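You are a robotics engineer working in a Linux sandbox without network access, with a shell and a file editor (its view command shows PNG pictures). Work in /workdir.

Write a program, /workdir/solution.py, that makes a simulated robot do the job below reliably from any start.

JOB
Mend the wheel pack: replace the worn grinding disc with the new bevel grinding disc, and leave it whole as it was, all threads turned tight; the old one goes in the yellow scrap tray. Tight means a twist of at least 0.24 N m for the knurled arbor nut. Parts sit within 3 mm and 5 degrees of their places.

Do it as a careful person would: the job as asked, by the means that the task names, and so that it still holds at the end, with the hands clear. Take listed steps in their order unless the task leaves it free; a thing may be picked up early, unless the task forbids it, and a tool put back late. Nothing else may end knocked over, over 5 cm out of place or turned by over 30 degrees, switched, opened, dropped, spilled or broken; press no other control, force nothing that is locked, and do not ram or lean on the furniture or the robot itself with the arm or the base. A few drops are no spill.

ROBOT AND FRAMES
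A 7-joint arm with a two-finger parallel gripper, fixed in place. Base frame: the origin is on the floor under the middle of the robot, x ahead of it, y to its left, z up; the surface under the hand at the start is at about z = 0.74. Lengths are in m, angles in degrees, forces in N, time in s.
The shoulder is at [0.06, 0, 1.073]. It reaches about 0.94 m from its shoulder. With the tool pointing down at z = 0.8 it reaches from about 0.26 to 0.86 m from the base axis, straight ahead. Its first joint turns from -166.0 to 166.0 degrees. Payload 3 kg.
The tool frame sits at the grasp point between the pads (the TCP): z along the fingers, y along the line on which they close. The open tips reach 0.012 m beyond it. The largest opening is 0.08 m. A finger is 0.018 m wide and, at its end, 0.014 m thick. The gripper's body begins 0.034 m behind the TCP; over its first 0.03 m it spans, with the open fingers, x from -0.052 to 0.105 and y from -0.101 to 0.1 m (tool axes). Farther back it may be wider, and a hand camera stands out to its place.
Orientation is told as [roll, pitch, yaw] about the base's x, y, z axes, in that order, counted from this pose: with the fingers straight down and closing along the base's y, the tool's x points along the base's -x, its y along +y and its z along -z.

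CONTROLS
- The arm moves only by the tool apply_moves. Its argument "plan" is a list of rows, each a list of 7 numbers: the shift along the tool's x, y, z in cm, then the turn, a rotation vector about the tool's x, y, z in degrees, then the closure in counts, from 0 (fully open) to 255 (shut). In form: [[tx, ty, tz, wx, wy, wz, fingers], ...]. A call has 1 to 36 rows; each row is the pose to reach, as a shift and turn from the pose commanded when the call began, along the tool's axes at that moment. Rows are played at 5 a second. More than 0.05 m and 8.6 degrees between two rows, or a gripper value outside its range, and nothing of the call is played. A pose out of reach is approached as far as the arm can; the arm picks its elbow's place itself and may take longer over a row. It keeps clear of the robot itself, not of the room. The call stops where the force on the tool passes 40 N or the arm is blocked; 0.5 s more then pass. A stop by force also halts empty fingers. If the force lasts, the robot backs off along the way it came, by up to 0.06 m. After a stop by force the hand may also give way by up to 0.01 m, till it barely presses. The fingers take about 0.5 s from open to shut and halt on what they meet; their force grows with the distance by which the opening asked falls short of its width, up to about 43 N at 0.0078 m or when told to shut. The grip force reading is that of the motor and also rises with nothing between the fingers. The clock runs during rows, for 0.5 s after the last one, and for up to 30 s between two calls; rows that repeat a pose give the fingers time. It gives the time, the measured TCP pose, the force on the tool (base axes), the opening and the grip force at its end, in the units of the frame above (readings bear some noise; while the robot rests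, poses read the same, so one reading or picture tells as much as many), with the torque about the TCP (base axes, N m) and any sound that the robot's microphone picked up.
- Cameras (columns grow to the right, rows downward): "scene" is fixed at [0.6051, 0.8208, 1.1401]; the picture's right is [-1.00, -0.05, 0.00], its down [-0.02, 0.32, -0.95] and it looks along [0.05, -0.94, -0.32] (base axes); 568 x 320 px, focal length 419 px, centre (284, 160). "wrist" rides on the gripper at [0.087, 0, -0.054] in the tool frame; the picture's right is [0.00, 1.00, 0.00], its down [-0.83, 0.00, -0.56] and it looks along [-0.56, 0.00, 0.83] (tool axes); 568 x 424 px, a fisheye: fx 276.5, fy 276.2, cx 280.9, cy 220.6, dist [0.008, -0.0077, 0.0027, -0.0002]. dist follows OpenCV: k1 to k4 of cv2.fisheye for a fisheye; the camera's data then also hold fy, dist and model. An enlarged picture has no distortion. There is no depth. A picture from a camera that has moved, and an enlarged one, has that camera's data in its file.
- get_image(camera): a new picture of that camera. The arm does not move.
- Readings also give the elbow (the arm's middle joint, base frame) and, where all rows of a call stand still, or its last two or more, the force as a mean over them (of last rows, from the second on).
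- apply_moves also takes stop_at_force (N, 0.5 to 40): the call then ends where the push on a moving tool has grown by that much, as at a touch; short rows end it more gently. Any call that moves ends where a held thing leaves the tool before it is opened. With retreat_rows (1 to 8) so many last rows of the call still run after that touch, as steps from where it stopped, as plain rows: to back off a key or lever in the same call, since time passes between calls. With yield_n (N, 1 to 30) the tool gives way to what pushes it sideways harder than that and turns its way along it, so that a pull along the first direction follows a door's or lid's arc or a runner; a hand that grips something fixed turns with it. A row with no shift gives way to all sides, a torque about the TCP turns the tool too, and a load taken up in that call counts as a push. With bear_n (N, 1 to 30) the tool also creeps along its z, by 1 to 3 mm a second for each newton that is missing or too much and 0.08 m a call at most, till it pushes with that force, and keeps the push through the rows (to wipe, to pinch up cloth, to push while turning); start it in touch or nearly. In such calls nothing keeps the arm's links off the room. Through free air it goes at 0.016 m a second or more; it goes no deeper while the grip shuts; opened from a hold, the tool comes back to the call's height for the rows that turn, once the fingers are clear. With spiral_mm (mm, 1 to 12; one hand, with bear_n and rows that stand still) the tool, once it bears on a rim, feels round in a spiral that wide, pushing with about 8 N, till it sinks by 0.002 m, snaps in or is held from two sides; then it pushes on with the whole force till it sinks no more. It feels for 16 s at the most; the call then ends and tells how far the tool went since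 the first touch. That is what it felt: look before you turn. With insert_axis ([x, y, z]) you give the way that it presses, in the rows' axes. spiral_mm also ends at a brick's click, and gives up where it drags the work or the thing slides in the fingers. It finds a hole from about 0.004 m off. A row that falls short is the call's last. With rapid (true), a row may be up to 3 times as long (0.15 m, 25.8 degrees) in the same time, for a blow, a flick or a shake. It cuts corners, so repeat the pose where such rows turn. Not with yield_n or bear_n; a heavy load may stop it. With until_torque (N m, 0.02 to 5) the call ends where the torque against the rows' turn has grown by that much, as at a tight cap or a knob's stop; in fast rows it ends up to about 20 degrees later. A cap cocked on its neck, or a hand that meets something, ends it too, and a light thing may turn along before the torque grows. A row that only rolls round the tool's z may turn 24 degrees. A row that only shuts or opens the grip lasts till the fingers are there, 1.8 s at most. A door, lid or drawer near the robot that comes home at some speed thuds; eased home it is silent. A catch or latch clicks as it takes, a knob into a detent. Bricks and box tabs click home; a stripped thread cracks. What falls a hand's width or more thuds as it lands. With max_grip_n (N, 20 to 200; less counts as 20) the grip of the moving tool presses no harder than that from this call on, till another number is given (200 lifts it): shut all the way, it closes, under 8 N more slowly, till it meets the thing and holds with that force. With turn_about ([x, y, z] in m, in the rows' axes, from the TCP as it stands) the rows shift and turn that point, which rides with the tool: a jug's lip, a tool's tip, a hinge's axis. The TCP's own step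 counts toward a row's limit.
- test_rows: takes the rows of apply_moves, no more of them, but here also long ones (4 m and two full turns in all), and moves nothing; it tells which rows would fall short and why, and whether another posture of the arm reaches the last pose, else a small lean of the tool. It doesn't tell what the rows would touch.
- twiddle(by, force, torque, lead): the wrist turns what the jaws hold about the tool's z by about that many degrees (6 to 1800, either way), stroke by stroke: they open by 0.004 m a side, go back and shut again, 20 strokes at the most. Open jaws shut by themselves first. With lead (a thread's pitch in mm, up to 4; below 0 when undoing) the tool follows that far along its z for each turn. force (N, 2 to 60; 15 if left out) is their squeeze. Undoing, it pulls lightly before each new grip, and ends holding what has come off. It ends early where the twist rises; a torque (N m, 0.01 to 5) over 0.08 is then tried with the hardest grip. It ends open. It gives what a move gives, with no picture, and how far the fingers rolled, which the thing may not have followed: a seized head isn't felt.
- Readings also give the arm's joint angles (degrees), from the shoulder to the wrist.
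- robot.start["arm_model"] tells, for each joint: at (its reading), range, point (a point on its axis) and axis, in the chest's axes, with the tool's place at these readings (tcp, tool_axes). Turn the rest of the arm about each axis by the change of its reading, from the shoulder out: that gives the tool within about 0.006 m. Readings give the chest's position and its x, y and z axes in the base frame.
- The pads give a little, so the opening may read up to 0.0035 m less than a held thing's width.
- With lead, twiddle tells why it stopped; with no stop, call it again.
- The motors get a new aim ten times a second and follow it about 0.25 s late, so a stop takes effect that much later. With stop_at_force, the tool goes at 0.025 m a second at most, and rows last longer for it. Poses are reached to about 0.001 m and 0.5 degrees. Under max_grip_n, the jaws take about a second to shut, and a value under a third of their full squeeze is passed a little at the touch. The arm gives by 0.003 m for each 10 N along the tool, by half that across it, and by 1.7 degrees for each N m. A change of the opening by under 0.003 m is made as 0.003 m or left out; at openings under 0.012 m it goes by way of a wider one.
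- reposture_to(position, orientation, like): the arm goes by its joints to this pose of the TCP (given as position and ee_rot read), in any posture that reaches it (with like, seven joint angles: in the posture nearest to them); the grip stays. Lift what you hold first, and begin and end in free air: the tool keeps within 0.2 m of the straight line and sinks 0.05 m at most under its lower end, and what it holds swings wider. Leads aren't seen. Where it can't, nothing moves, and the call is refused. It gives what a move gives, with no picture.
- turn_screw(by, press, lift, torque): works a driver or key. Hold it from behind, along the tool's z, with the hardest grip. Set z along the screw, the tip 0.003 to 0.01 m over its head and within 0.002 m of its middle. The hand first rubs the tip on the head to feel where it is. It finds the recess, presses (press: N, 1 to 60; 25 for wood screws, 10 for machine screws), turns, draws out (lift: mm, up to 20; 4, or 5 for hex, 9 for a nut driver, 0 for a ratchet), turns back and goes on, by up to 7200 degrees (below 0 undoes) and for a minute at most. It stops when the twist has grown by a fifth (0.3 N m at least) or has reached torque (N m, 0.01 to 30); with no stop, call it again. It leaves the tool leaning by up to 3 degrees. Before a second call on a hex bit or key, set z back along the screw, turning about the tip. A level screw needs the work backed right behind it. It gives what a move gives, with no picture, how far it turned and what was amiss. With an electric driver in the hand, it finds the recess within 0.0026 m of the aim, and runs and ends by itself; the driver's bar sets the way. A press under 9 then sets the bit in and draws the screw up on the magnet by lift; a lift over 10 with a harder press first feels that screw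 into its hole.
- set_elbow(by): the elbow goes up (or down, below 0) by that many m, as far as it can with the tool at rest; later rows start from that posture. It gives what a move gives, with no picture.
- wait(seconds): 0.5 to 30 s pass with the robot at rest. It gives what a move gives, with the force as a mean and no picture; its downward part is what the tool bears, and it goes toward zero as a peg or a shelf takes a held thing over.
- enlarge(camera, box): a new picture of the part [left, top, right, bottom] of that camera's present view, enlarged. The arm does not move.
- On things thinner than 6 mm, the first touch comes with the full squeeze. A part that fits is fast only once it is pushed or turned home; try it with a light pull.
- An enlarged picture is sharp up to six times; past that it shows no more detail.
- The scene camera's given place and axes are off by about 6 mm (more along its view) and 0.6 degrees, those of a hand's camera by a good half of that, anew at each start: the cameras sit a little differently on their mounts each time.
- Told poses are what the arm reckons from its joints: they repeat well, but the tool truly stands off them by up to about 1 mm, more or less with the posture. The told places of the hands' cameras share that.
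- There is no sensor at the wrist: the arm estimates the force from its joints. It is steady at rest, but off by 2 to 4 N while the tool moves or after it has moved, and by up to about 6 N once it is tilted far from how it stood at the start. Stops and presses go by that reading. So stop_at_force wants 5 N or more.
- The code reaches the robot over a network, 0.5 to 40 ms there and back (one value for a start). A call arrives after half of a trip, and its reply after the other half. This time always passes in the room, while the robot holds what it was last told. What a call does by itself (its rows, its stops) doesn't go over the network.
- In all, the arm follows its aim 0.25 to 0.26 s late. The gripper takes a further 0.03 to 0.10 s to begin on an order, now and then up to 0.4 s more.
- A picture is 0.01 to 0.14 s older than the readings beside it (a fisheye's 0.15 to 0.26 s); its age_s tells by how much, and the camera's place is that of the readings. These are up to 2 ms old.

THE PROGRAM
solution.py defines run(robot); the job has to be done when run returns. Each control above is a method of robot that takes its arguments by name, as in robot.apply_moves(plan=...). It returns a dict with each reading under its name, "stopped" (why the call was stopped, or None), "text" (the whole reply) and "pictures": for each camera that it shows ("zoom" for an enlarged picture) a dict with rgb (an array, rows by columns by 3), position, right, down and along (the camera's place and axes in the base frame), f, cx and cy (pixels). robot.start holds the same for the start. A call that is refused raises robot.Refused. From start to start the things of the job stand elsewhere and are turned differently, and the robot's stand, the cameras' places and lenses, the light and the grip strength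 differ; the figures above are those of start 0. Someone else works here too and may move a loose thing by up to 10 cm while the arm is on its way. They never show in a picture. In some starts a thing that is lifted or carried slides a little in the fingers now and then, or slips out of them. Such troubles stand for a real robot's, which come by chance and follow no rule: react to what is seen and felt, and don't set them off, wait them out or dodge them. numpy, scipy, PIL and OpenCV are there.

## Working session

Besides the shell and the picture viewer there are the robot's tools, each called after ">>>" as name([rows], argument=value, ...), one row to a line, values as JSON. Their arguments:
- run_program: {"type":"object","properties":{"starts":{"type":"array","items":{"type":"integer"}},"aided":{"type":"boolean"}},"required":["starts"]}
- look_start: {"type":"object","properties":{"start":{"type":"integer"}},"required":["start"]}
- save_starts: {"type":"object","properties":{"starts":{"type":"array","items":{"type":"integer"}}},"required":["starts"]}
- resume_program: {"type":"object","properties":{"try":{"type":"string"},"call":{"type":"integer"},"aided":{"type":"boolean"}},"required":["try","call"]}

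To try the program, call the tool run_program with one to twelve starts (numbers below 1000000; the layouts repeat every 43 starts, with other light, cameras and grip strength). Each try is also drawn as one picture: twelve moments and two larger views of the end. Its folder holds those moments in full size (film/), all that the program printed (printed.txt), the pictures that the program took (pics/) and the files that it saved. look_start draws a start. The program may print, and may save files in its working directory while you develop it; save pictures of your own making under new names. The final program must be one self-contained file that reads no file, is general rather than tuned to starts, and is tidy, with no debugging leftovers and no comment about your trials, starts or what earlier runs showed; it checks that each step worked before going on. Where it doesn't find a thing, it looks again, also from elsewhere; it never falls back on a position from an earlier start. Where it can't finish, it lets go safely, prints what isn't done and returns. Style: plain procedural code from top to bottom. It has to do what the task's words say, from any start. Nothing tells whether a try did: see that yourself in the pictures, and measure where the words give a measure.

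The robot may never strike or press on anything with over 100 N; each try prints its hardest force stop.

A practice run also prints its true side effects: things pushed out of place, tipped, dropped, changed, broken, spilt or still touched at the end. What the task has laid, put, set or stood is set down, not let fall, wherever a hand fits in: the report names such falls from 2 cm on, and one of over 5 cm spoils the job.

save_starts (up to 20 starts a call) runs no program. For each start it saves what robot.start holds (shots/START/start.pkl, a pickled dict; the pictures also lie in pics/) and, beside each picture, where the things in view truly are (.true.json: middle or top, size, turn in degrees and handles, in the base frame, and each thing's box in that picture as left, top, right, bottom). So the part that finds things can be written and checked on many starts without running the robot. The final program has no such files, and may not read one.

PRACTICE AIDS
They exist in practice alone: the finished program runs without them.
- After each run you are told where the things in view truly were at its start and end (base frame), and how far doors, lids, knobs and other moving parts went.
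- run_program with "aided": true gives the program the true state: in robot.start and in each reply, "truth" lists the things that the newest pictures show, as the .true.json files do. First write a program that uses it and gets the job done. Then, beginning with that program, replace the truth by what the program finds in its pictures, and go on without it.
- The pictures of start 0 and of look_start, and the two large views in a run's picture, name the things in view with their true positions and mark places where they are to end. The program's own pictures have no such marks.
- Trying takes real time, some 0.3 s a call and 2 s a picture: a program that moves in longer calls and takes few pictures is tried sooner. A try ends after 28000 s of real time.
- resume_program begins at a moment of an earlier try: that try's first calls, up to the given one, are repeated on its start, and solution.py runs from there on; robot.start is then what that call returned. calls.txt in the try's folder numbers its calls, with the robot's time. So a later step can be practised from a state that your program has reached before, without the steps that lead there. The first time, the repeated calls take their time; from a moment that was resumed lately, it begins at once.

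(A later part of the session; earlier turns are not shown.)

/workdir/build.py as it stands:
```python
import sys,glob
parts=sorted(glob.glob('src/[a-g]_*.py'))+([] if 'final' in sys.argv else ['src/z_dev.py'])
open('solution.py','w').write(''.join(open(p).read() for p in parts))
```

```bash
cd /workdir && cat src/d_map.py src/e_plan.py
```

```text
# ---------------------------------------------------------------- the table from above

def ground(middle, z, half):
    """A square grid of points at height z, CELL apart."""
    ticks = np.arange(-half, half + 1e-6, CELL)
    return np.stack(np.broadcast_arrays(middle[0] + ticks[None, :], middle[1] + ticks[:, None], z), -1)


def from_above(cam, channel, grid):
    """A channel of the picture laid on a grid; NaN where the grid isn't seen."""
    uv = project(cam, grid)
    return np.where(sample(cam["clear"], uv) > 0, sample(cam[channel], uv), np.nan).astype(np.float32)


def match_sides(views, grid, sides, angles, cap):
    """Best place for a set of straight edges: (middle, angle, score from 0 to 1).

    A side is (axis of its normal, offset along it, its middle, its length, weight) in the thing's
    own axes; the weight is above 0 where the view rises along that axis. A side whose middle is
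    not 0 marks where an edge must have ended, and can only lower the score.
    """
    slopes = []
    for view in views:
        slopes.append([np.roll(view, -2, axis) - np.roll(view, 2, axis) for axis in (1, 0)])
    seen = np.isfinite(slopes).all(1, keepdims=True)
    slopes = np.where(seen, slopes, 0)
    slopes *= np.minimum(1, cap / (np.linalg.norm(slopes, axis=1, keepdims=True) + 1e-6)) / cap
    gx, gy = np.float32(slopes.sum(0) / np.maximum(seen.sum(0), 1))
    size = len(grid)
    centre = (size - 1) / 2
    full = sum(abs(w) * length for _, _, middle, length, w in sides if middle == 0)

    def best_at(angle):
        c, s = np.cos(np.radians(angle)), np.sin(np.radians(angle))
        back = np.array([[c, -s, centre * (1 - c + s)], [s, c, centre * (1 - s - c)]])
        turned = [cv2.warpAffine(np.float32(g), back, (size, size), flags=cv2.INTER_LINEAR | cv2.WARP_INVERSE_MAP)
                  for g in (c * gx + s * gy, c * gy - s * gx)]
        score = 0
        for axis, offset, middle, length, weight in sides:
            cells = int(length / CELL) | 1
            line = cv2.blur(turned[axis], (cells, 1) if axis else (1, cells), borderType=cv2.BORDER_CONSTANT)
            shift = (middle, offset) if axis else (offset, middle)
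            move = np.array([[1, 0, -shift[0] / CELL], [0, 1, -shift[1] / CELL]])
            share = weight * length / full * cv2.warpAffine(line, move, (size, size))
            score = score + (share if middle == 0 else np.minimum(share, 0))
        _, top, _, (u, v) = cv2.minMaxLoc(cv2.GaussianBlur(score, (0, 0), 1.0))
        return grid[0, 0, :2] + CELL * (back @ (u, v, 1)), angle, top

    rough = max((best_at(angle) for angle in angles), key=lambda found: found[2])
    return max((best_at(rough[1] + d) for d in np.arange(-2, 2.1, 0.5)), key=lambda found: found[2])


def rectangle(length, width):
    """The sides of a rectangle that is brighter than its ground."""
    return [(0, -length / 2, 0, width, 1), (0, length / 2, 0, width, -1),
            (1, -width / 2, 0, length, 1), (1, width / 2, 0, length, -1)]


def steepness(view):
    """How much a view from above changes over a few cells."""
    smooth = cv2.GaussianBlur(view, (0, 0), 1.0)
    return np.hypot(*[np.roll(smooth, -2, axis) - np.roll(smooth, 2, axis) for axis in (0, 1)])


def ring_mean(view, inner, outer):
    """Mean of a view from above over a ring round each cell."""
    ticks = np.arange(-int(outer / CELL), int(outer / CELL) + 1) * CELL
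    distance = np.hypot(ticks[:, None], ticks[None, :])
    ring = np.float32((distance >= inner) & (distance <= outer))
    return cv2.filter2D(np.float32(view), -1, ring / ring.sum())


def arbor_in(cam):
    """Where a picture shows the pack's green and brown discs above its dark base, or None."""
    grid = ground((0.4, 0.1), TABLE, 0.8)[::2, ::2]
    toward = np.arctan2(cam["position"][1] - grid[..., 1], cam["position"][0] - grid[..., 0])
    votes = 1.0
    for radius, height, likeness in ((0.028, 0.064, -cam["red"] / 0.25), (0.027, 0.101, cam["red"] / 0.3),
                                     (0.028, 0.064, -cam["grey"] / 0.5), (0.052, 0.015, -cam["grey"] / 0.3)):
        likeness = np.float32(np.clip(likeness, 0, 1) * cam["clear"])
        rims = [grid + np.stack(np.broadcast_arrays(radius * np.cos(toward + turn), radius * np.sin(toward + turn),
                                                    height), -1) for turn in (-0.7, 0, 0.7)]
        votes = votes * np.mean([sample(likeness, project(cam, rim)) for rim in rims], 0)
    return grid[votes > 0.9 * votes.max()].mean(0) if votes.max() > 0.3 else None


def likely_spots(cams, part, around, half):
    """The places on the table, best first, where the pictures show a lone thing of the part's size and tint."""
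    grid = ground(around, TABLE + 0.014, half)
    score = 0
    for cam in cams:
        grey, blue = from_above(cam, "grey", grid), from_above(cam, "blue", grid)
        busy = np.clip(np.nan_to_num(steepness(grey) + steepness(blue)) / 0.3 - 0.15, 0, 1)
        lone = ring_mean(busy, 0, part["radius"]) - 0.7 * ring_mean(busy, part["radius"] + 0.014, part["radius"] + 0.026)
        face = ring_mean((blue < YELLOW) == part["yellow"], part["face"] - 0.003, part["face"] + 0.003)
        hub = ring_mean(blue > YELLOW, 0.008, 0.014)
        score = np.maximum(score, lone * (face * hub) ** 2)
    peaks = (score == ndimage.maximum_filter(score, 21)) & (score > 0.12)
    away = np.linalg.norm(grid[peaks][:, :2] - around[:2], axis=1)
    rank = score[peaks] - 0.5 * away + 0.3 * (away < 0.025)
    return [at_height(spot, TABLE + 0.002) for spot in grid[peaks][np.argsort(-rank)]]


def bare_spots(cam):
    """Places of bare table near the arbor, each with a cost: lowest for wide room on the robot's side."""
    arbor = state["arbor"]
    grid = ground(arbor, TABLE, 0.34)
    grey, red, blue = (from_above(cam, channel, grid) for channel in ("grey", "red", "blue"))
    plain = (steepness(grey) < 0.07) & (np.hypot(red, blue) < 0.15)
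    areas, _ = ndimage.label(plain)
    away = np.linalg.norm(grid - arbor, axis=2)
    beside = areas[plain & (away < 0.13)]
    if len(beside) == 0:
        return []
    room = ndimage.distance_transform_edt(np.pad(areas == np.bincount(beside).argmax(), 1))[1:-1, 1:-1] * CELL
    wish = polar(max(distance_out(arbor) - 0.17, 0.36), azimuth(arbor), TABLE)
    cost = 10 * np.linalg.norm(grid - wish, axis=2) + 100 * np.maximum(0.065 - room, 0)
    out = distance_out(np.moveaxis(grid, 2, 0))
    good = (room > 0.04) & (away > 0.15) & (out > 0.33) & (out < 0.76)
    good[np.arange(len(grid)) % 5 > 0] = good[:, np.arange(len(grid)) % 5 > 0] = False
    return sorted(zip(cost[good], grid[good]), key=lambda spot: spot[0])[:12]


# ---------------------------------------------------------------- what is in the hand's way

def post(middle, radius, low, high):
    """Points on an upright cylinder."""
    rims = [(radius, z) for z in np.arange(high, low, -0.005)] + [(r, high) for r in np.arange(0, radius, 0.004)]
    return np.array([(middle[0] + r * np.cos(t), middle[1] + r * np.sin(t), z)
                     for r, z in rims for t in np.linspace(0, 2 * np.pi, int(1 + 1400 * r), endpoint=False)])


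def sheet(corner, first, second, spacing):
    """Points on a parallelogram."""
    a, b = (np.linspace(0, 1, int(np.linalg.norm(side) / spacing) + 2) for side in (first, second))
    return (corner + a[:, None, None] * first + b[None, :, None] * second).reshape(-1, 3)


def map_board(cams, around, half):
    """Notes the peg board and its pegs, if the pictures show it."""
    grid = ground(around, TABLE + 0.008, half)
    middle, angle, score = match_sides([from_above(cam, "grey", grid) for cam in cams], grid,
                                       rectangle(0.232, 0.161), range(0, 180, 3), 0.25)
    if score > 0.55:
        along, across, _ = turned("z", angle).T
        top = at_height(middle, TABLE + 0.008)
        pegs = [top + x * along + y * across for x in (-0.078, 0, 0.078) for y in (-0.043, 0.043)]
        state["things"]["board"] = (sheet(top - 0.118 * along - 0.083 * across, 0.236 * along, 0.166 * across, 0.005), 0.001)
        state["things"]["collars"] = (np.vstack([post(peg, 0.015, top[2], TABLE + 0.014) for peg in pegs]), 0.005)
        state["things"]["pegs"] = (np.vstack([post(peg, 0.005, top[2], TABLE + 0.024) for peg in pegs]), 0.007)


def map_tray(cams, around, half):
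    """Notes the scrap tray, and tells whether the pictures show it."""
    grid = ground(around, TABLE + 0.028, half)
    views = [np.clip(-from_above(cam, "blue", grid), 0.1, 0.8) for cam in cams]
    middle, angle, score = match_sides(views, grid, rectangle(0.14, 0.12), range(0, 180, 4), 0.4)
    if len(cams) == 1:
        # A wall that is seen from outside widens the outline down to its foot.
        eye = (cams[0]["position"] - at_height(middle, TABLE)) @ turned("z", angle)
        sides = [(axis, offset - weight * max(-weight * eye[axis] - abs(offset), 0) * 0.028 / eye[2], 0, length, weight)
                 for axis, offset, _, length, weight in rectangle(0.14, 0.12)]
        middle, angle, score = match_sides(views, grid, sides, angle + np.arange(-4, 5, 2), 0.4)
    if score < 0.5:
        return False
    state["tray"] = (at_height(middle, TRAY_FLOOR), turned("z", angle))
    corners = at_height(middle, TABLE) + np.array([(-1, -1, 0), (1, -1, 0), (1, 1, 0), (-1, 1, 0)]) * (0.067, 0.057, 0) @ turned("z", angle).T
    walls = [sheet(corners[i - 1], corners[i] - corners[i - 1], 0.028 * UP, 0.005) for i in range(4)]
    state["things"]["tray"] = (np.vstack(walls), 0.008)
    return True


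def map_leaflet(cams):
    """Notes the sloping leaflet behind the arbor by its lower edge, if the pictures show it."""
    heading = azimuth(state["arbor"])
    grid = ground(polar(distance_out(state["arbor"]) + 0.2, heading, 0), TABLE + 0.005, 0.45)
    middle, angle, score = match_sides([from_above(cam, "grey", grid) for cam in cams], grid,
                                       [(0, 0, 0, 0.4, 1), (0, 0, 0.27, 0.1, -2), (0, 0, -0.27, 0.1, -2)],
                                       heading + np.arange(-44, 45, 2), 0.25)
    if score > 0.55:
        back, across, _ = turned("z", angle).T
        face = sheet(at_height(middle, TABLE) - 0.22 * across, 0.44 * across, 0.175 * back + 0.265 * UP, 0.012)
        state["things"]["leaflet"] = (face, 0.025)


def map_cap(cams, around):
    """Notes the blue cap that stands near the leaflet, if the pictures show it."""
    grid = ground(around, TABLE + 0.018, 0.4)
    blue = np.mean([(from_above(cam, "blue", grid) > 0.3) & (from_above(cam, "red", grid) < -0.3) for cam in cams], 0)
    blue = ring_mean(blue, 0, 0.014)
    if blue.max() > 0.45:
        peak = grid.reshape(-1, 3)[blue.argmax()]
        middle = grid[(blue > 0.7 * blue.max()) & (np.linalg.norm(grid - peak, axis=2) < 0.04)].mean(0)
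        state["things"]["cap"] = (post(middle, 0.014, TABLE, TABLE + 0.038), 0.015)


def hand_boxes(opening):
    """Lowest and highest corners of the boxes that hold one half of the hand, in the tool's axes."""
    half = opening / 2
    return np.array([((-0.009, half, 0), (0.009, half + 0.015, 0.012)),
                     ((-0.01, half, -0.012), (0.01, half + 0.019, 0)),
                     ((-0.012, half, -0.034), (0.012, half + 0.032, -0.012)),
                     ((-0.052, 0, -0.13), (0.04, 0.104, -0.034)),
                     ((0.04, 0, -0.12), (0.125, 0.05, -0.042))])


def lowest_of_hand(axes, opening):
    """How far the hand reaches down below the TCP."""
    boxes = hand_boxes(opening)
    down = -axes[2]
    return np.max(np.max(boxes * (down[0], abs(down[1]), down[2]), 1).sum(1))


def wrist_of(tcp, axes):
    """The point of the tool's axis at the wrist, and the wrist's middle."""
    neck = tcp - 0.207 * axes[:, 2]
    out = neck - SHOULDER
    return neck, neck - 0.088 * unit(out - (out @ axes[:, 2]) * axes[:, 2])


def gap_to(points, tcp, axes, opening):
    """Least distance of the hand and the forearm from the points; below 0 where one lies inside."""
    local = (points - tcp) @ axes
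    local[:, 1] = np.abs(local[:, 1])
    gaps = []
    for low, high in hand_boxes(opening):
        outside = np.maximum(low - local, local - high)
        gaps.append(np.min(np.linalg.norm(np.maximum(outside, 0), axis=1) + np.minimum(outside.max(1), 0)))
    neck, wrist = wrist_of(tcp, axes)
    left = unit(np.cross(UP, wrist - SHOULDER))
    elbow = wrist + 0.3 * unit(SHOULDER + 0.13 * UP - wrist)
    for a, b, radius in ((tcp - 0.15 * axes[:, 2], neck, 0.055), (neck, wrist, 0.052),
                         (wrist, elbow, 0.052), (wrist + 0.035 * left, elbow + 0.035 * left, 0.045)):
        share = np.clip((points - a) @ (b - a) / ((b - a) @ (b - a)), 0, 1)
        gaps.append(np.linalg.norm(points - a - share[:, None] * (b - a), axis=1).min() - radius)
    return min(gaps)


def best_pose(choices, opening, part):
    """Of the choices (cost, TCP, axes), the cheapest once reach and room for the hand are counted in."""
    arbor = state["arbor"]
    things = list(state["things"].values())
    things.append((post(arbor, 0.062, TABLE, TABLE + 0.016), 0.001))
    things.append((np.vstack([post(arbor, 0.028, TABLE, FLANGE["seat"]), post(arbor, 0.018, FLANGE["seat"], STUD_TOP)]), 0.02))
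    for other in (NUT, FLANGE, WORN, NEW):
        place = state["places"].get(other["name"])
        if other is not part and place is not None and place[2] < TABLE + 0.04:
            things.append((post(place, other["radius"], place[2], place[2] + other["height"]), 0.01))
    best = (25.0, None, None)
    for cost, tcp, axes in sorted(choices, key=lambda choice: choice[0]):
        if cost >= best[0]:
            break
        stretch = np.linalg.norm(wrist_of(tcp, axes)[1] - SHOULDER)
        if stretch > STRETCH or tcp[2] - lowest_of_hand(axes, opening) < TABLE:
            continue
        cost += 80 * max(stretch - 0.7, 0)
        for points, wanted in things:
            near = points[np.linalg.norm(points - tcp, axis=1) < 0.16 + 2 * (points[:, 2] - TABLE)]
            if len(near) and cost < best[0]:
                gap = min(gap_to(near, tcp - back * axes[:, 2], axes, opening) for back in (0, 0.06))
                cost += 4 * np.clip(1 - gap / wanted, 0, 1) ** 2 + (6 - 2000 * gap if gap < 0 else 0)
        if cost < best[0]:
            best = (cost, tcp, axes)
    if best[1] is None:
        raise Setback(f"the hand has no room or reach at the {part['name']}'s place")
    return best[1:]


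def hand_poses(place, pointing, leans):
    """The hand's turns about a direction and leans about its closing line: (cost, lean, axes)."""
    return [(abs(spin) / 150 + (3 + abs(lean) / 8 if lean else 0), lean,
             tool_axes(azimuth(place) + spin, pointing) @ turned("y", lean))
            for spin in range(-100, 191, 10) for lean in leans]


def plan_grip(part, foot, axis):
    """TCP and axes for taking a loose part by its rim."""
    choices = []
    for cost, lean, axes in hand_poses(foot, -axis, range(-30, 31, 5)):
        cos, sin = np.cos(np.radians(lean)), abs(np.sin(np.radians(lean)))
        for shallow in (0, 0.0015, 0.003):
            height = max(part["hold"], 0.0135) + 0.012 * (cos - 1) + 0.009 * sin + shallow
            choices.append((cost + 1000 * shallow, foot + 0.005 * axis - axes[:, 2] * (height - 0.005) / cos, axes))
    return best_pose(choices, part["width"] + 0.013, part)


def plan_release(part, spots, leans):
    """TCP and axes for setting the held part down on one of the spots (cost, place)."""
    offset, axis = state["in hand"]
    choices = []
    for cost, lean, axes in hand_poses(spots[0][1], -UP, leans):
        axes = axes @ swing(axis, -UP)
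        foot = axes @ offset
        depth = max(part["radius"] * abs(np.sin(np.radians(lean))) - foot[2], lowest_of_hand(axes, part["width"]))
        choices += [(cost + more, spot + (-foot[0], -foot[1], depth + 0.001), axes) for more, spot in spots]
    return best_pose(choices, part["width"] + 0.009, part)
```

```bash
cd /workdir && cat src/f_find.py src/g_job.py src/z_dev.py
```

```text
# ---------------------------------------------------------------- finding things

def on_arbor(place):
    return place[2] > TABLE + 0.09


def look_from(place, back=0.0, z=CRUISE, spin=0, aside=0):
    """Takes the hand over a place, or so far short of it and so many degrees aside."""
    heading = azimuth(place) + aside
    travel(polar(np.clip(distance_out(place) - back, 0.38, 0.785), heading, z), tool_axes(heading + spin))


def sight(part, foot, reach=0.012, axes=(UP,), in_hand=False):
    """Looks closely for a part near a guessed foot: (foot, axis, camera), or None."""
    cam = close_view(foot + part["height"] / 2 * axes[0], part["radius"] + reach + 0.008, not in_hand)
    if on_arbor(foot) and not in_hand and part is not NUT and part is not NUT_HOME:
        stud = [(0.0065 if z > 0.146 else 0.0105, TABLE + z - foot[2]) for z in np.arange(0.164, 0.122, -0.005)]
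        part = dict(part, covers=part.get("covers", []) + stud)
    found, axis, share = locate(cam, part, foot, axes, reach, "hold" in part)
    if share < 0.62 or np.linalg.norm(found - foot) > reach + 0.03 or not has_tint(cam, part, found, axis):
        return None
    if not in_hand and angle_between(axis, UP) < np.degrees(0.0015 / part["radius"]):
        found, axis, _ = fit_rings(cam, part, found, UP, False, (0.8, 0.6, 0.6))
    return found, axis, cam


def along_sight(cam, point, z):
    """The point at height z that the camera sees in line with the given one."""
    eye = cam["position"]
    return eye + (point - eye) * (z - eye[2]) / (point[2] - eye[2])


def find_arbor():
    """Finds the wheel pack roughly, and then from close by."""
    for heading in (None, 30, -20, 80):
        if heading is not None:
            travel(polar(0.45, heading, 1.08), tool_axes(heading))
        place = arbor_in(wide_view())
        if place is None:
            place = arbor_in(prepare(dict(state["robot"].get_image(camera="scene")["pictures"]["scene"])))
        if place is not None:
            look_from(place, 0.14, 1.06)
            place = arbor_in(wide_view())
        if place is not None:
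            state["arbor"] = place
            return
    raise Setback("the wheel pack is not in sight")


def calibrate(sightings):
    """Finds the error of the wrist camera's mount from sightings of the nut with the hand turned differently."""
    def misses(guess):
        top = at_height(state["arbor"][:2] + guess[6:] / 1000, STUD_TOP)
        out = [guess[:3] / 4, guess[3:6] / 0.4]
        for foot, _, cam in sightings:
            seen = foot + (STUD_TOP - NUT["seat"]) * UP
            distance = np.linalg.norm(seen - cam["position"])
            true = remounted(cam, guess)
            out.append((project(true, top) - project(cam, seen)) / cam["f"] * distance / 0.00025)
            out.append([(np.linalg.norm(top - true["position"]) / distance - 1) / 0.007])
        return np.concatenate(out)

    fit = optimize.least_squares(misses, np.zeros(8), loss="soft_l1", f_scale=2)
    if np.median(np.abs(fit.fun)) > 2:
        raise Setback("the sightings of the nut disagree")
    state["mount error"] = fit.x[:6]
    state["arbor"] = state["arbor"] + (*fit.x[6:] / 1000, 0)


def survey():
    """Finds the pack, the tray, the new disc and what stands near them, and calibrates the wrist camera."""
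    state["mount error"] = np.zeros(6)
    find_arbor()
    cams = [state["wide"]]
    for aside in (-20, 20):
        look_from(state["arbor"], 0.14, 1.06, aside=aside)
        cams.append(wide_view())
    sightings = []
    for spin, z in ((None, None), (135, 0.95), (90, 0.935), (45, 0.925), (-45, CRUISE)):
        if spin is not None:
            move(at_height(state["arbor"], z), tool_axes(azimuth(state["arbor"]) + spin))
        seen = sight(NUT_HOME, at_height(state["arbor"], NUT["seat"]), 0.024)
        if seen:
            sightings.append(seen)
            state["arbor"] = at_height(seen[0], TABLE)
        elif spin is None:
            raise Setback("the nut is not in sight")
    if len(sightings) < 4:
        raise Setback("the nut is not seen clearly")
    calibrate(sightings)
    arbor = state["arbor"]
    state["places"] = {part["name"]: at_height(arbor, part["seat"]) for part in (NUT, FLANGE, WORN)}
    cams = [remounted(cam, state["mount error"]) for cam in cams]
    map_leaflet(cams)
    map_cap(cams, arbor)
    map_board(cams, arbor, 0.55)
    for aside in (None, 40, -40):
        if aside:
            look_from(arbor, 0.1, 1.06, aside=aside)
            cams.append(wide_view())
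        spots = likely_spots(cams, NEW, arbor, 0.5)
        if spots and map_tray(cams, arbor, 0.55):
            state["places"][NEW["name"]] = spots[0]
            return
    raise Setback("the scrap tray or the new disc is not in sight")


def over_pack(spin=0):
    """Takes the hand over the pack and measures its axis anew. Gives the foot of its topmost part."""
    mounted = [part for part in (NUT, FLANGE, WORN, NEW) if on_arbor(state["places"][part["name"]])]
    top = (mounted + [SPACER])[0]
    for reach in (0.008, 0.02):
        travel(at_height(state["arbor"], CRUISE), tool_axes(azimuth(state["arbor"]) + spin))
        seen = sight(top, at_height(state["arbor"], top["seat"]), reach)
        if seen:
            foot, _, cam = seen
            seated = abs(foot[2] - top["seat"]) < 0.003
            state["arbor"] = at_height(along_sight(cam, foot, top["seat"]) if seated else foot, TABLE)
            return foot
        find_arbor()
    raise Setback(f"the {top['name']} is not seen on the pack")


def find_loose(part):
    """Looks for a part where it was last, then round about. Gives its foot and axis."""
    last = state["places"][part["name"]]
    for back, z, aside in ((0, CRUISE, 0), (0.14, 1.06, 0), (0.1, 1.06, -25), (0.1, 1.06, 25), (0.35, 1.06, 0)):
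        look_from(last, back, z, aside=aside)
        for spot in likely_spots([wide_view()], part, last, 0.4)[:3]:
            if np.linalg.norm((spot - last)[:2]) > 0.03 or back:
                look_from(spot)
                wide_view()
            seen = sight(part, spot, 0.016)
            if seen and TABLE - 0.008 < seen[0][2] < TABLE + 0.035:
                state["places"][part["name"]] = seen[0]
                return seen[:2]
    raise Setback(f"the {part['name']} is not in sight")


def find_tray():
    """Takes the hand over the scrap tray and measures its place anew."""
    for back, z, aside in ((0.02, 0.98, 0), (0.14, 1.06, 0), (0.1, 1.06, 25), (0.1, 1.06, -25)):
        look_from(state["tray"][0], back, z, aside=aside)
        for _ in range(3):
            last = state["tray"][0]
            if not map_tray([wide_view()], last, 0.35):
                break
            if np.linalg.norm(state["tray"][0] - last) < 0.025 and z < 1:
                return
            z = 0.98
            look_from(state["tray"][0], 0.02, z)
    raise Setback("the scrap tray is not in sight")


def measure_hold(part):
    """Notes how the part sits in the fingers, and tells whether that is straight and true."""
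    tcp, axes = state["tcp"], state["axes"]
    guesses = [axes @ turned("y", lean) @ -UP for lean in (0, -20, 20)]
    seen = sight(part, tcp + part["hold"] * axes[:, 2], 0.008, guesses, True)
    if not seen:
        state["in hand"] = (part["hold"] * UP, -UP)
        return False
    offset, axis, eye = (seen[0] - tcp) @ axes, seen[1] @ axes, (seen[2]["position"] - tcp) @ axes
    state["in hand"] = (offset, axis)
    if angle_between(axis, -UP) > np.degrees(0.0013 / part["radius"]) or np.hypot(*offset[:2]) > 0.003:
        return False
    # The grooves of the pads centre a straight part, which tells its distance from the camera.
    middle = offset + axis * part["height"] / 2
    middle = eye + (middle - eye) * eye[0] / (eye[0] - middle[0])
    state["in hand"] = ((middle[2] + part["height"] / 2) * UP, -UP)
    return -0.0025 < state["in hand"][0][2] - part["hold"] < 0.005


# ---------------------------------------------------------------- handling the parts

def close_on(part):
    set_opening(0)
    if abs(state["opening"] - part["width"]) > 0.002:
        raise Setback(f"the fingers did not close on the {part['name']}")
    state["held"] = part


def release(part):
    """Opens the fingers a little and leaves the part where it is."""
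    state["held"] = None
    state["places"][part["name"]] = state["tcp"] + state["axes"] @ state["in hand"][0]
    set_opening(part["width"] + 0.009)


def reach_down(tcp, axes):
    """Lowers the open fingers round a part."""
    move_exactly(tcp - 0.025 * axes[:, 2], axes)
    if move(tcp, axes, 0.004, force=7) and np.linalg.norm(state["tcp"] - tcp) > 0.003:
        raise Setback("the fingers met something on their way down")


def turn_nut(degrees, force, torque):
    """Turns the nut stroke by stroke, following its thread. Gives why that ended early, or None."""
    way = 1 if degrees > 0 else -1
    if state["opening"] > NUT["width"] + 0.004:
        # A stroke takes half a turn; from here it stays clear of the last joint's ends.
        move(at_height(state["arbor"], state["tcp"][2]), tool_axes(azimuth(state["arbor"]) + MID_SPIN + 90 * way))
    state["grip"] = counts(NUT["width"] + 0.016)
    return note(state["robot"].twiddle(by=round(degrees), force=force, lead=way * PITCH, torque=torque))["stopped"]


def unscrew():
    """Turns the nut that lies between the fingers off its thread, and holds it."""
    for _ in range(6):
        stopped = turn_nut(-720, 30, 1.0)
        if stopped and "come off" in stopped:
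            return close_on(NUT)
        if stopped:
            raise Setback(f"the nut does not turn ({stopped})")
    raise Setback("the nut has not come off")


def take_off(part):
    """Takes the topmost part off the arbor."""
    spin = MID_SPIN - 90 if part is NUT else 0
    set_opening(part["width"] + 0.014)
    foot = over_pack(spin)
    z = part["seat"] if abs(foot[2] - part["seat"]) < 0.003 else foot[2]
    axes = tool_axes(azimuth(state["arbor"]) + spin)
    reach_down(at_height(state["arbor"], z + part["hold"]), axes)
    if part is NUT:
        unscrew()
    else:
        close_on(part)
    if move(at_height(state["tcp"], STUD_TOP + 0.022), state["axes"], 0.004, force=12):
        state["held"] = None
        raise Setback(f"the {part['name']} sticks on the arbor")
    state["places"][part["name"]] = at_height(state["arbor"], TABLE)
    move(at_height(state["tcp"], CRUISE), state["axes"])


def pick_up(part):
    """Picks a loose part up."""
    set_opening(part["width"] + 0.013)
    foot, axis = find_loose(part)
    map_board([state["wide"]], foot, 0.35)
    map_cap([state["wide"]], foot)
    tcp, axes = plan_grip(part, foot, axis)
    travel(tcp - 0.06 * axes[:, 2], axes)
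    seen = sight(part, foot, 0.008, (axis,))
    if not seen or np.linalg.norm(seen[0] - foot) > 0.006:
        raise Setback(f"the {part['name']} is no longer where it was")
    if seen[0][2] < TABLE + 0.003 and seen[1] is UP:
        tcp = tcp + along_sight(seen[2], seen[0], TABLE) - foot
    else:
        tcp = tcp + seen[0] - foot
    tcp[2] = max(tcp[2], TABLE + 0.001 + lowest_of_hand(axes, part["width"] + 0.013))
    reach_down(tcp, axes)
    close_on(part)
    move(tcp - 0.05 * axes[:, 2], axes, 0.015)


def fetch(part):
    if state["held"] is part:
        return
    if on_arbor(state["places"][part["name"]]):
        take_off(part)
    else:
        pick_up(part)


def set_down(part, spots, leans):
    """Sets the held part down on the best of the spots and draws the hand back."""
    measure_hold(part)
    tcp, axes = plan_release(part, spots, leans)
    travel(tcp + 0.04 * UP, axes)
    move_exactly(tcp + 0.025 * UP, axes)
    move(tcp - 0.004 * UP, axes, 0.002, force=6)
    if state["tcp"][2] > tcp[2] + 0.012:
        raise Setback(f"the {part['name']} met something on its way down")
    release(part)
    move(state["tcp"] - 0.06 * axes[:, 2], axes, 0.02)


def lay_aside(part):
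    """Lays a part flat on a bare piece of the table."""
    fetch(part)
    for aside in (0, -15, 15):
        look_from(state["arbor"], 0.16, 1.02, aside=aside)
        spots = bare_spots(wide_view())
        if spots:
            break
    else:
        raise Setback("no bare piece of table is in sight")
    set_down(part, spots, (0,))
    seen = sight(part, state["places"][part["name"]])
    state["places"][part["name"]] = seen[0] if seen else find_loose(part)[0]


def lies_in_tray(foot):
    middle, turn = state["tray"]
    return np.all(np.abs((foot - middle) @ turn) < (0.048, 0.038, 0.016))


def scrap(part):
    """Lays a part in the scrap tray."""
    fetch(part)
    find_tray()
    middle, turn = state["tray"]
    spots = [(40 * np.hypot(x, y), middle + turn @ (x, y, 0))
             for x in np.linspace(-0.033, 0.033, 7) for y in np.linspace(-0.023, 0.023, 5)]
    set_down(part, sorted(spots, key=lambda spot: spot[0]), range(-30, 31, 5))
    seen = sight(part, at_height(state["places"][part["name"]], TRAY_FLOOR))
    if not lies_in_tray(seen[0] if seen else find_loose(part)[0]):
        raise Setback(f"the {part['name']} does not lie in the tray")


def lower_onto_pack(part, spin, rest):
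    """Brings a part over the stud and lowers it until its foot stands at the height of its rest."""
    fetch(part)
    straight = measure_hold(part)
    if straight:
        over_pack(spin)
        straight = measure_hold(part)
    if not straight:
        lay_aside(part)
        raise Setback(f"the {part['name']} sat askew in the fingers")
    offset = state["in hand"][0]
    axes = tool_axes(azimuth(state["arbor"]) + spin)
    move_exactly(at_height(state["arbor"], STUD_TOP + 0.006) - axes @ offset, axes)
    move(at_height(state["arbor"], rest - 0.003) - axes @ offset, axes, 0.003, force=8)
    if (state["tcp"] + axes @ offset)[2] > rest + 0.003:
        raise Setback(f"the {part['name']} did not go down on the arbor")


def mount(part):
    """Slides a part on to the arbor and checks that it is seated."""
    lower_onto_pack(part, 0, part["seat"])
    release(part)
    if abs(over_pack()[2] - part["seat"]) > 0.0025:
        raise Setback(f"the {part['name']} is not seated")


def screw_on():
    """Starts the nut on the stud, turns it down on to the flange and checks that it is there."""
    lower_onto_pack(NUT, MID_SPIN + 135, NUT["seat"] + 0.0105)
    note(state["robot"].apply_moves(plan=[[0, 0, 0, 0, 0, 7.5 * row, SHUT] for row in range(1, 9)], bear_n=6))
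    state["held"] = None
    state["places"][NUT["name"]] = at_height(state["arbor"], NUT["seat"])
    lowest = NUT["seat"] + state["in hand"][0][2] - 0.0015
    for _ in range(6):
        turns = np.clip((state["tcp"][2] - lowest) / PITCH * 1000, 0.5, 2)
        if turn_nut(360 * turns, 20, 0.3) or state["tcp"][2] < lowest:
            break
    set_opening(NUT["width"] + 0.014)
    if abs(over_pack(MID_SPIN)[2] - NUT["seat"]) > 0.0025:
        raise Setback("the nut has not gone down on to the flange")


def roll(degrees):
    """Turns the tool on the spot, and gives the twist that it feels then."""
    note(state["robot"].apply_moves(plan=[[0, 0, 0, 0, 0, degrees, state["grip"]]]))
    return state["twist"]


def tighten():
    """Turns the nut on in small steps until the twist is well past what counts as tight."""
    set_opening(NUT["width"] + 0.014)
    over_pack(110)
    reach_down(at_height(state["arbor"], NUT["seat"] + NUT["hold"]), tool_axes(azimuth(state["arbor"]) + 110))
    idle = np.median([roll(2) for _ in range(5)])
    close_on(NUT)
    state["held"] = None
    twists = []
    for _ in range(80):
        twists.append(roll(2) - idle)
        twist = np.median(twists[-3:]) if len(twists) > 2 else 0
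        # Once it is tight, a twist that has stopped growing means that the whole arbor turns along.
        if twist > 1.8 * TIGHT or np.sum(np.array(twists) > 1.3 * TIGHT) > 7:
            break
    set_opening(NUT["width"] + 0.014)
    move(at_height(state["tcp"], CRUISE), state["axes"], 0.02)
    if max(twist, np.median(twists[-8:])) < 1.3 * TIGHT:
        raise Setback("the nut is not tight yet")
    print(f"The nut is tight: {twist:.2f} N m.")


def check_result():
    """Looks at the pack and the tray once more, and leaves the hand high above the table."""
    if abs(over_pack()[2] - NUT["seat"]) > 0.0025:
        raise Setback("the pack does not have its old height")
    find_tray()
    if not lies_in_tray(find_loose(WORN)[0]):
        scrap(WORN)
    look_from(state["arbor"], 0.2, 1.08)


# ---------------------------------------------------------------- the job

def back_off():
    """Takes the hand up into free air; it keeps hold of a part that it carries."""
    if not state["held"] and state["opening"] < 0.07:
        set_opening(state["opening"] + 0.009 if state["grip"] == SHUT else state["opening"])
    if state["tcp"][2] < CRUISE:
        move(at_height(state["tcp"], CRUISE), state["axes"], 0.01)


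def see_through(step, *parts):
    """Does a step, anew after each setback. Tells whether it has worked."""
    for attempt in range(8):
        try:
            if attempt:
                back_off()
            step(*parts)
            return True
        except (Setback, state["robot"].Refused) as setback:
            print(f"Setback: {setback}.")
    return False


def run(robot):
    state.clear()
    state.update({"robot": robot, "held": None, "grip": 0, "things": {}, "aim": np.zeros(3), "mount error": np.zeros(6)})
    note(robot.start)
    steps = [("find the things of the job", survey),
             ("take the nut off", lay_aside, NUT),
             ("take the flange off", lay_aside, FLANGE),
             ("put the worn disc in the scrap tray", scrap, WORN),
             ("fit the new disc", mount, NEW),
             ("put the flange back", mount, FLANGE),
             ("screw the nut on", screw_on),
             ("tighten the nut", tighten),
             ("check the result", check_result)]
    for number, (_, step, *parts) in enumerate(steps):
        if not see_through(step, *parts):
            if state["held"]:
                see_through(lay_aside, state["held"])
            see_through(back_off)
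            print("Not done: " + "; ".join(text for text, *_ in steps[number:]) + ".")
            return
    print("The wheel pack is mended.")


# ================================================================ development logging (not part of the program)
import time as _time, traceback as _tb, pickle as _pk, builtins as _b
_LOG = []
def _r(x, n=4):
    if isinstance(x, dict): return x.get("name", "cam")
    if isinstance(x, np.ndarray): return np.round(x, n).tolist() if x.size < 10 else "arr"
    if isinstance(x, (tuple, list)): return [_r(y, n) for y in x[:4]]
    if isinstance(x, (float, np.floating)): return round(float(x), n)
    return x
def _log(*a): _LOG.append(" ".join(str(x) for x in a))
def print(*a):
    _log("PRINT", *a); _b.print(*a)
class _Proxy:
    def __init__(s, r): s.r = r; s.n = 0; s.Refused = r.Refused; s.start = r.start; s.t = 0
    def __getattr__(s, name):
        f = getattr(s.r, name)
        def call(**k):
            s.n += 1
            y = f(**k); s.t = y.get("time_s", s.t)
            if name == "apply_moves":
                _log("   ", s.n, "t%.0f" % y["time_s"], "mv%d" % len(k["plan"]), "g%d" % k["plan"][-1][6], k.get("stop_at_force", ""), y["position"], y["ee_rot"], "F", y["ft_force"], "Tz", y["ft_torque"][2], "o", y["opening"], "j", np.round(y["joint angles"]).astype(int).tolist(), (y["stopped"] or "")[:150], "SOUND " + str(y.get("sound")) if y.get("sound") else "")
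            elif name in ("twiddle", "set_elbow"):
                _log("   ", s.n, "t%.0f" % y["time_s"], name, k, y["position"], y["ee_rot"], "F", y["ft_force"], "o", y["opening"], "j", np.round(y["joint angles"]).astype(int).tolist(), y.get("fingers rolled"), y["stopped"])
            elif name != "wait": _log("   ", s.n, name, k.get("camera"), k.get("box", ""))
            return y
        return call
def _wrap(name, show):
    f = globals()[name]
    def g(*a, **k):
        t = _time.process_time()
        if show is None: _log("STEP", name, _r(a), "call", state["robot"].n); _STATES[state["robot"].n, name] = _pk.dumps({k: v for k, v in state.items() if k not in ("robot", "wide")})
        y = f(*a, **k)
        if show and show(a, y) is not True: _log("  >", name, show(a, y), "%.1fs" % (_time.process_time() - t))
        return y
    globals()[name] = g
_STATES = {}
_see = see_through
def see_through(step, *parts):
    import builtins
    globals()["range"] = lambda *a: builtins.range(*((4,) if a == (8,) else a))
    return _see(step, *parts)
def _pose(a, y):
    return _r(y[0]), "spin %.0f lean %.0f" % (yaw_of(y[1], azimuth(y[0]) + 45) - azimuth(y[0]), angle_between(y[1][:, 2], -UP))
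_wrap("locate", lambda a, y: (a[1]["name"], _r(y[0]), "tilt %.1f share %.2f" % (angle_between(y[1], UP), y[2]), "tint", bool(has_tint(a[0], a[1], y[0], y[1]))))
_wrap("sight", lambda a, y: (_r((y[0] - state["tcp"]) @ state["axes"] * 1000, 1), _r(np.degrees(y[1] @ state["axes"])[:2], 1)) if y and len(a) > 4 else bool(y))
_wrap("measure_hold", lambda a, y: (_r(state["in hand"][0] * 1000, 1), _r(np.degrees(state["in hand"][1][:2]), 1), y))
_wrap("over_pack", lambda a, y: (_r(y), _r(state["arbor"])))
_wrap("calibrate", lambda a, y: (_r(state["mount error"], 1), _r(state["arbor"])))
_wrap("match_sides", lambda a, y: (a[2][0][3], _r(y)))
_wrap("arbor_in", lambda a, y: _r(y))
_wrap("likely_spots", lambda a, y: _r(y, 3))
_wrap("map_leaflet", lambda a, y: {k: _r(v[0].mean(0), 3) for k, v in state["things"].items()})
_wrap("plan_grip", _pose); _wrap("plan_release", _pose)
for _n in "survey lay_aside scrap mount screw_on tighten check_result take_off pick_up back_off".split(): _wrap(_n, None)
_run = run
def run(robot):
    p = _Proxy(robot)
    try: _run(p)
    except Exception: print(_tb.format_exc()[-450:])
    _b.print("sim time", p.t, "calls", p.n)
    open("log.txt", "w").write("\n".join(_LOG)); _pk.dump(_STATES, open("states.pkl", "wb"))
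```

```bash
cd /workdir && python build.py && python -c "import solution" && cat lg.py && ls runs | tail -5
```

```text
import sys,re
# compact log view: lg.py run [from call] [to call] [m]
f=sys.argv[1]; a=int(sys.argv[2]) if len(sys.argv)>2 else 0; b=int(sys.argv[3]) if len(sys.argv)>3 else 9999; moves='m' in sys.argv[4:]; n=0
for l in open(f'runs/{f}/log.txt'):
    l=l.rstrip(); m=re.match(r'\s+(\d+) ',l)
    if m: n=int(m[1])
    if not a<=n<=b or 'enlarge' in l or 'get_image' in l: continue
    if m and ' mv' in l and not moves and not re.search(r'g\d+ \d|stopped|SOUND',l): continue
    l=re.sub(r"np\.(True|False)_",r"\1",l); l=re.sub(r"[',()]",'',l); l=l.replace(' tint True','').replace('0.0s','').replace('0.1s','').replace('0.','.').replace('  > ',' ').replace('locate ','')
    l=re.sub(r'stopped in row (\d+): the force on the tool changed.*',r'STOP',l)
    if not moves: l=re.sub(r' j \[.*?\]','',l)
    print(l[:190].strip())
011_start41
012_start0
013_start0
014_start0
014_start30
```

>>> run_program(starts=[0])

```text
start 0: the program ran to its end; ended at 632 s after 516 calls; force stops 0; side effects: none; picture: runs/015_start0/film.png
truly, at the start (base frame, m): grinding arbor middle [0.619, 0.014, 0.822], turned -79.0 degrees; blue spacer middle [0.619, 0.014, 0.792], turned -79.0 degrees; flat grinding disc middle [0.619, 0.014, 0.804], turned -79.0 degrees; red spacer middle [0.619, 0.014, 0.817], turned -79.0 degrees; conical grinding disc middle [0.619, 0.014, 0.834], turned -79.0 degrees; purple spacer middle [0.619, 0.014, 0.853], turned -79.0 degrees; bevel grinding disc middle [0.755, -0.247, 0.759], turned 98.0 degrees; clamp flange middle [0.619, 0.014, 0.882], turned -79.0 degrees; knurled arbor nut middle [0.619, 0.014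, 0.896], turned -79.0 degrees; worn grinding disc middle [0.619, 0.014, 0.869], turned -79.0 degrees; yellow scrap tray top [0.613, 0.195, 0.744], turned -117.0 degrees
truly, at the end (base frame, m): grinding arbor middle [0.619, 0.014, 0.822], turned -79.0 degrees; blue spacer middle [0.619, 0.014, 0.792], turned -79.0 degrees; flat grinding disc middle [0.619, 0.014, 0.804], turned -79.0 degrees; red spacer middle [0.619, 0.014, 0.817], turned -79.0 degrees; conical grinding disc middle [0.619, 0.014, 0.834], turned -79.0 degrees; purple spacer middle [0.619, 0.014, 0.853], turned -79.0 degrees; bevel grinding disc middle [0.619, 0.014, 0.869], turned 118.0 degrees; clamp flange middle [0.428, -0.087, 0.746], turned -93.0 degrees; knurled arbor nut middle [0.449, 0.014, 0.748], turned -37.0 degrees; worn grinding disc middle [0.611, 0.193, 0.751], turned -71.0 degrees; yellow scrap tray top [0.613, 0.195, 0.744], turned -117.0 degrees; scrap tray middle [0.613, 0.195, 0.754], turned -117.0 degrees; blue sealing cap middle [0.847, -0.025, 0.758], turned -100.0 degrees; peg board middle [0.737, -0.248, 0.752], turned -115.0 degrees; leaflet middle [1.001, 0.099, 0.873], turned -95.0 degrees
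Setback: the new disc did not go down on the arbor.
Setback: the clamp flange is not in sight.
Setback: the clamp flange is not in sight.
Setback: the clamp flange is not in sight.
Setback: the clamp flange is not in sight.
Not done: put the flange back; screw the nut on; tighten the nut; check the result.
sim time 632.1 calls 516
```

```bash
cd /workdir && grep -n "STEP\|PRINT" runs/015_start0/log.txt | cut -c1-120
```

```text
1:STEP survey [] call 0
32:STEP lay_aside ['arbor nut'] call 26
33:STEP take_off ['arbor nut'] call 26
76:STEP lay_aside ['clamp flange'] call 65
77:STEP take_off ['clamp flange'] call 65
104:STEP scrap ['worn disc'] call 88
105:STEP take_off ['worn disc'] call 88
134:STEP mount ['new disc'] call 111
135:STEP pick_up ['new disc'] call 111
170:PRINT Setback: the new disc did not go down on the arbor.
171:STEP back_off [] call 138
173:STEP mount ['new disc'] call 139
193:STEP mount ['clamp flange'] call 152
194:STEP pick_up ['clamp flange'] call 152
284:PRINT Setback: the clamp flange is not in sight.
285:STEP back_off [] call 241
288:STEP mount ['clamp flange'] call 243
289:STEP pick_up ['clamp flange'] call 243
378:PRINT Setback: the clamp flange is not in sight.
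379:STEP back_off [] call 332
382:STEP mount ['clamp flange'] call 334
383:STEP pick_up ['clamp flange'] call 334
473:PRINT Setback: the clamp flange is not in sight.
474:STEP back_off [] call 423
477:STEP mount ['clamp flange'] call 425
478:STEP pick_up ['clamp flange'] call 425
568:PRINT Setback: the clamp flange is not in sight.
569:STEP back_off [] call 514
572:PRINT Not done: put the flange back; screw the nut on; tighten the nut; check the result.
```

View /workdir/runs/015_start0/film.png

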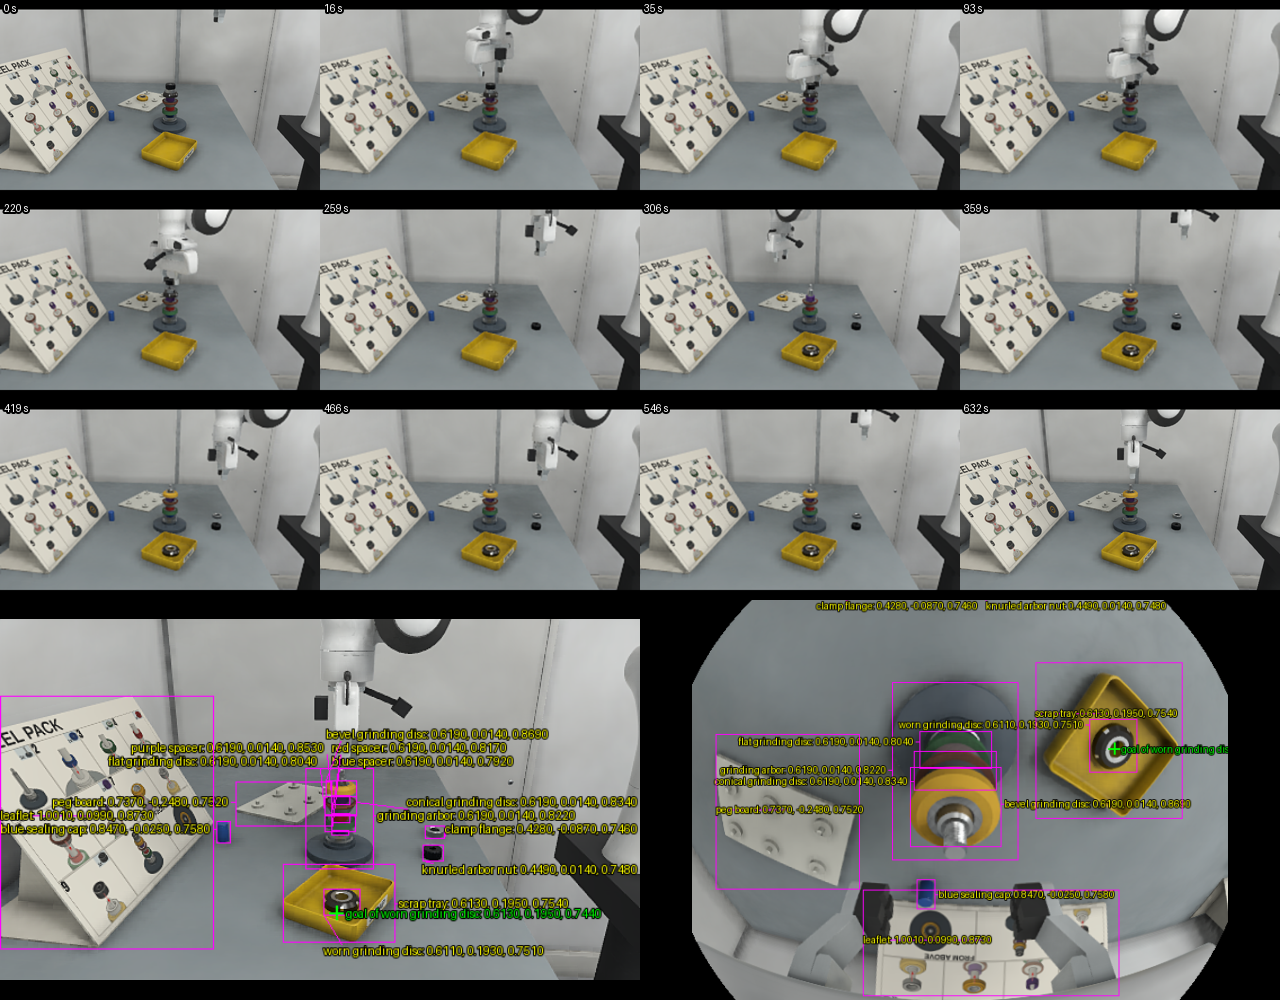

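```bash
cd /workdir && python lg.py 015_start0 65 88 | head -30; echo ......; python lg.py 015_start0 111 175 | head -90
```

```text
arbor nut [.4479 .0137 .74] tilt .8 share .97
STEP lay_aside [clamp flange] call 65
STEP take_off [clamp flange] call 65
clamp flange [.6184 .0136 .8758] tilt .3 share .93
over_pack [.6183 .0136 .876] [.6182 .0136 .74]
72 t253 mv7 g97 7 [.6189 .0136 .8893] [.0 -.2 1.4] F [1.2 1.6 .1] Tz -.04 o .049
74 t257 mv10 g255 12 [.618 .0137 .9259] [.0 -.2 1.4] F [-.9 1.7 -4.2] Tz -.09 o .0355
clamp flange [.4582 .0092 1.0076] tilt .5 share .83
sight [.5 -.7 12.8] [-.5 -.0]
measure_hold [.0 .0 13.0] [-.0 -.0] True
plan_release [.4282 -.0864 .754] spin 0 lean 0
84 t269 mv15 g255 6 [.4283 -.0869 .7536] [.3 .1 -12.8] F [.8 .9 -1.4] Tz -.04 o .0355 STOP
clamp flange [.4279 -.0875 .7397] tilt .2 share .96
STEP scrap [worn disc] call 88
STEP take_off [worn disc] call 88
......
worn disc [.61 .1921 .7448] tilt .4 share .90
STEP mount [new disc] call 111
STEP pick_up [new disc] call 111
likely_spots [[.756 -.248 .742]]
new disc [.7545 -.2481 .752] tilt 8.4 share .99
match_sides .161 [[.7348 -.248] 65.5 .8866] .5s
plan_grip [.7532 -.2467 .7653] spin -0 lean 8
new disc [.7547 -.2484 .7521] tilt 8.1 share 1.00
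125 t315 mv7 g46 7 [.7534 -.2463 .7647] [-3.9 -7.1 -19.2] F [-.2 1.2 .8] Tz -.06 o .0656
new disc [.7494 -.2434 .8021] tilt 8.8 share 1.00
sight [-.7 -1.0 12.8] [.2 .1]
measure_hold [.0 .0 12.1] [-.0 -.0] True
purple spacer [.6183 .0135 .844] tilt .0 share 1.00
over_pack [.6183 .0135 .844] [.6183 .0135 .74]
new disc [.6181 .012 .933] tilt .3 share .91
sight [-.2 -1.0 12.8] [.2 .3]
measure_hold [.0 .0 12.5] [-.0 -.0] True
138 t329 mv18 g255 8 [.6185 .0137 .8947] [.1 -.3 1.5] F [-2.4 1.9 -.3] Tz -.06 o .0528 STOP
PRINT Setback: the new disc did not go down on the arbor.
STEP back_off [] call 138
STEP mount [new disc] call 139
new disc [.6188 .0128 .9324] tilt .6 share .90
sight [-.4 -.8 12.7] [-.4 .4]
measure_hold [.0 .0 12.6] [-.0 -.0] True
purple spacer [.6183 .0136 .844] tilt .0 share 1.00
over_pack [.6183 .0136 .844] [.6183 .0136 .74]
new disc [.6188 .0128 .9324] tilt .6 share .91
sight [-.4 -.8 12.8] [-.4 .5]
measure_hold [.0 .0 12.5] [-.0 -.0] True
148 t340 mv18 g255 8 [.6184 .0139 .8751] [.1 -.1 1.1] F [-.8 2.3 .5] Tz -.06 o .0528 STOP
new disc [.6179 .0133 .863] tilt .2 share 1.00
over_pack [.6179 .0133 .863] [.6186 .0133 .74]
STEP mount [clamp flange] call 152
STEP pick_up [clamp flange] call 152
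likely_spots [[.424 -.094 .742] [.444 .008 .742] [.688 .06 .742] [.62 .028 .742]]
clamp flange [.4346 -.0896 .7246] tilt 12.0 share .58
sight False
clamp flange [.4514 .014 .734] tilt 3.4 share .51
sight False
clamp flange [.682 .0673 .7402] tilt 8.6 share .01
sight False
likely_spots [[.426 -.092 .742] [.446 .008 .742] [.606 .01 .742] [.61 .194 .742]]
```

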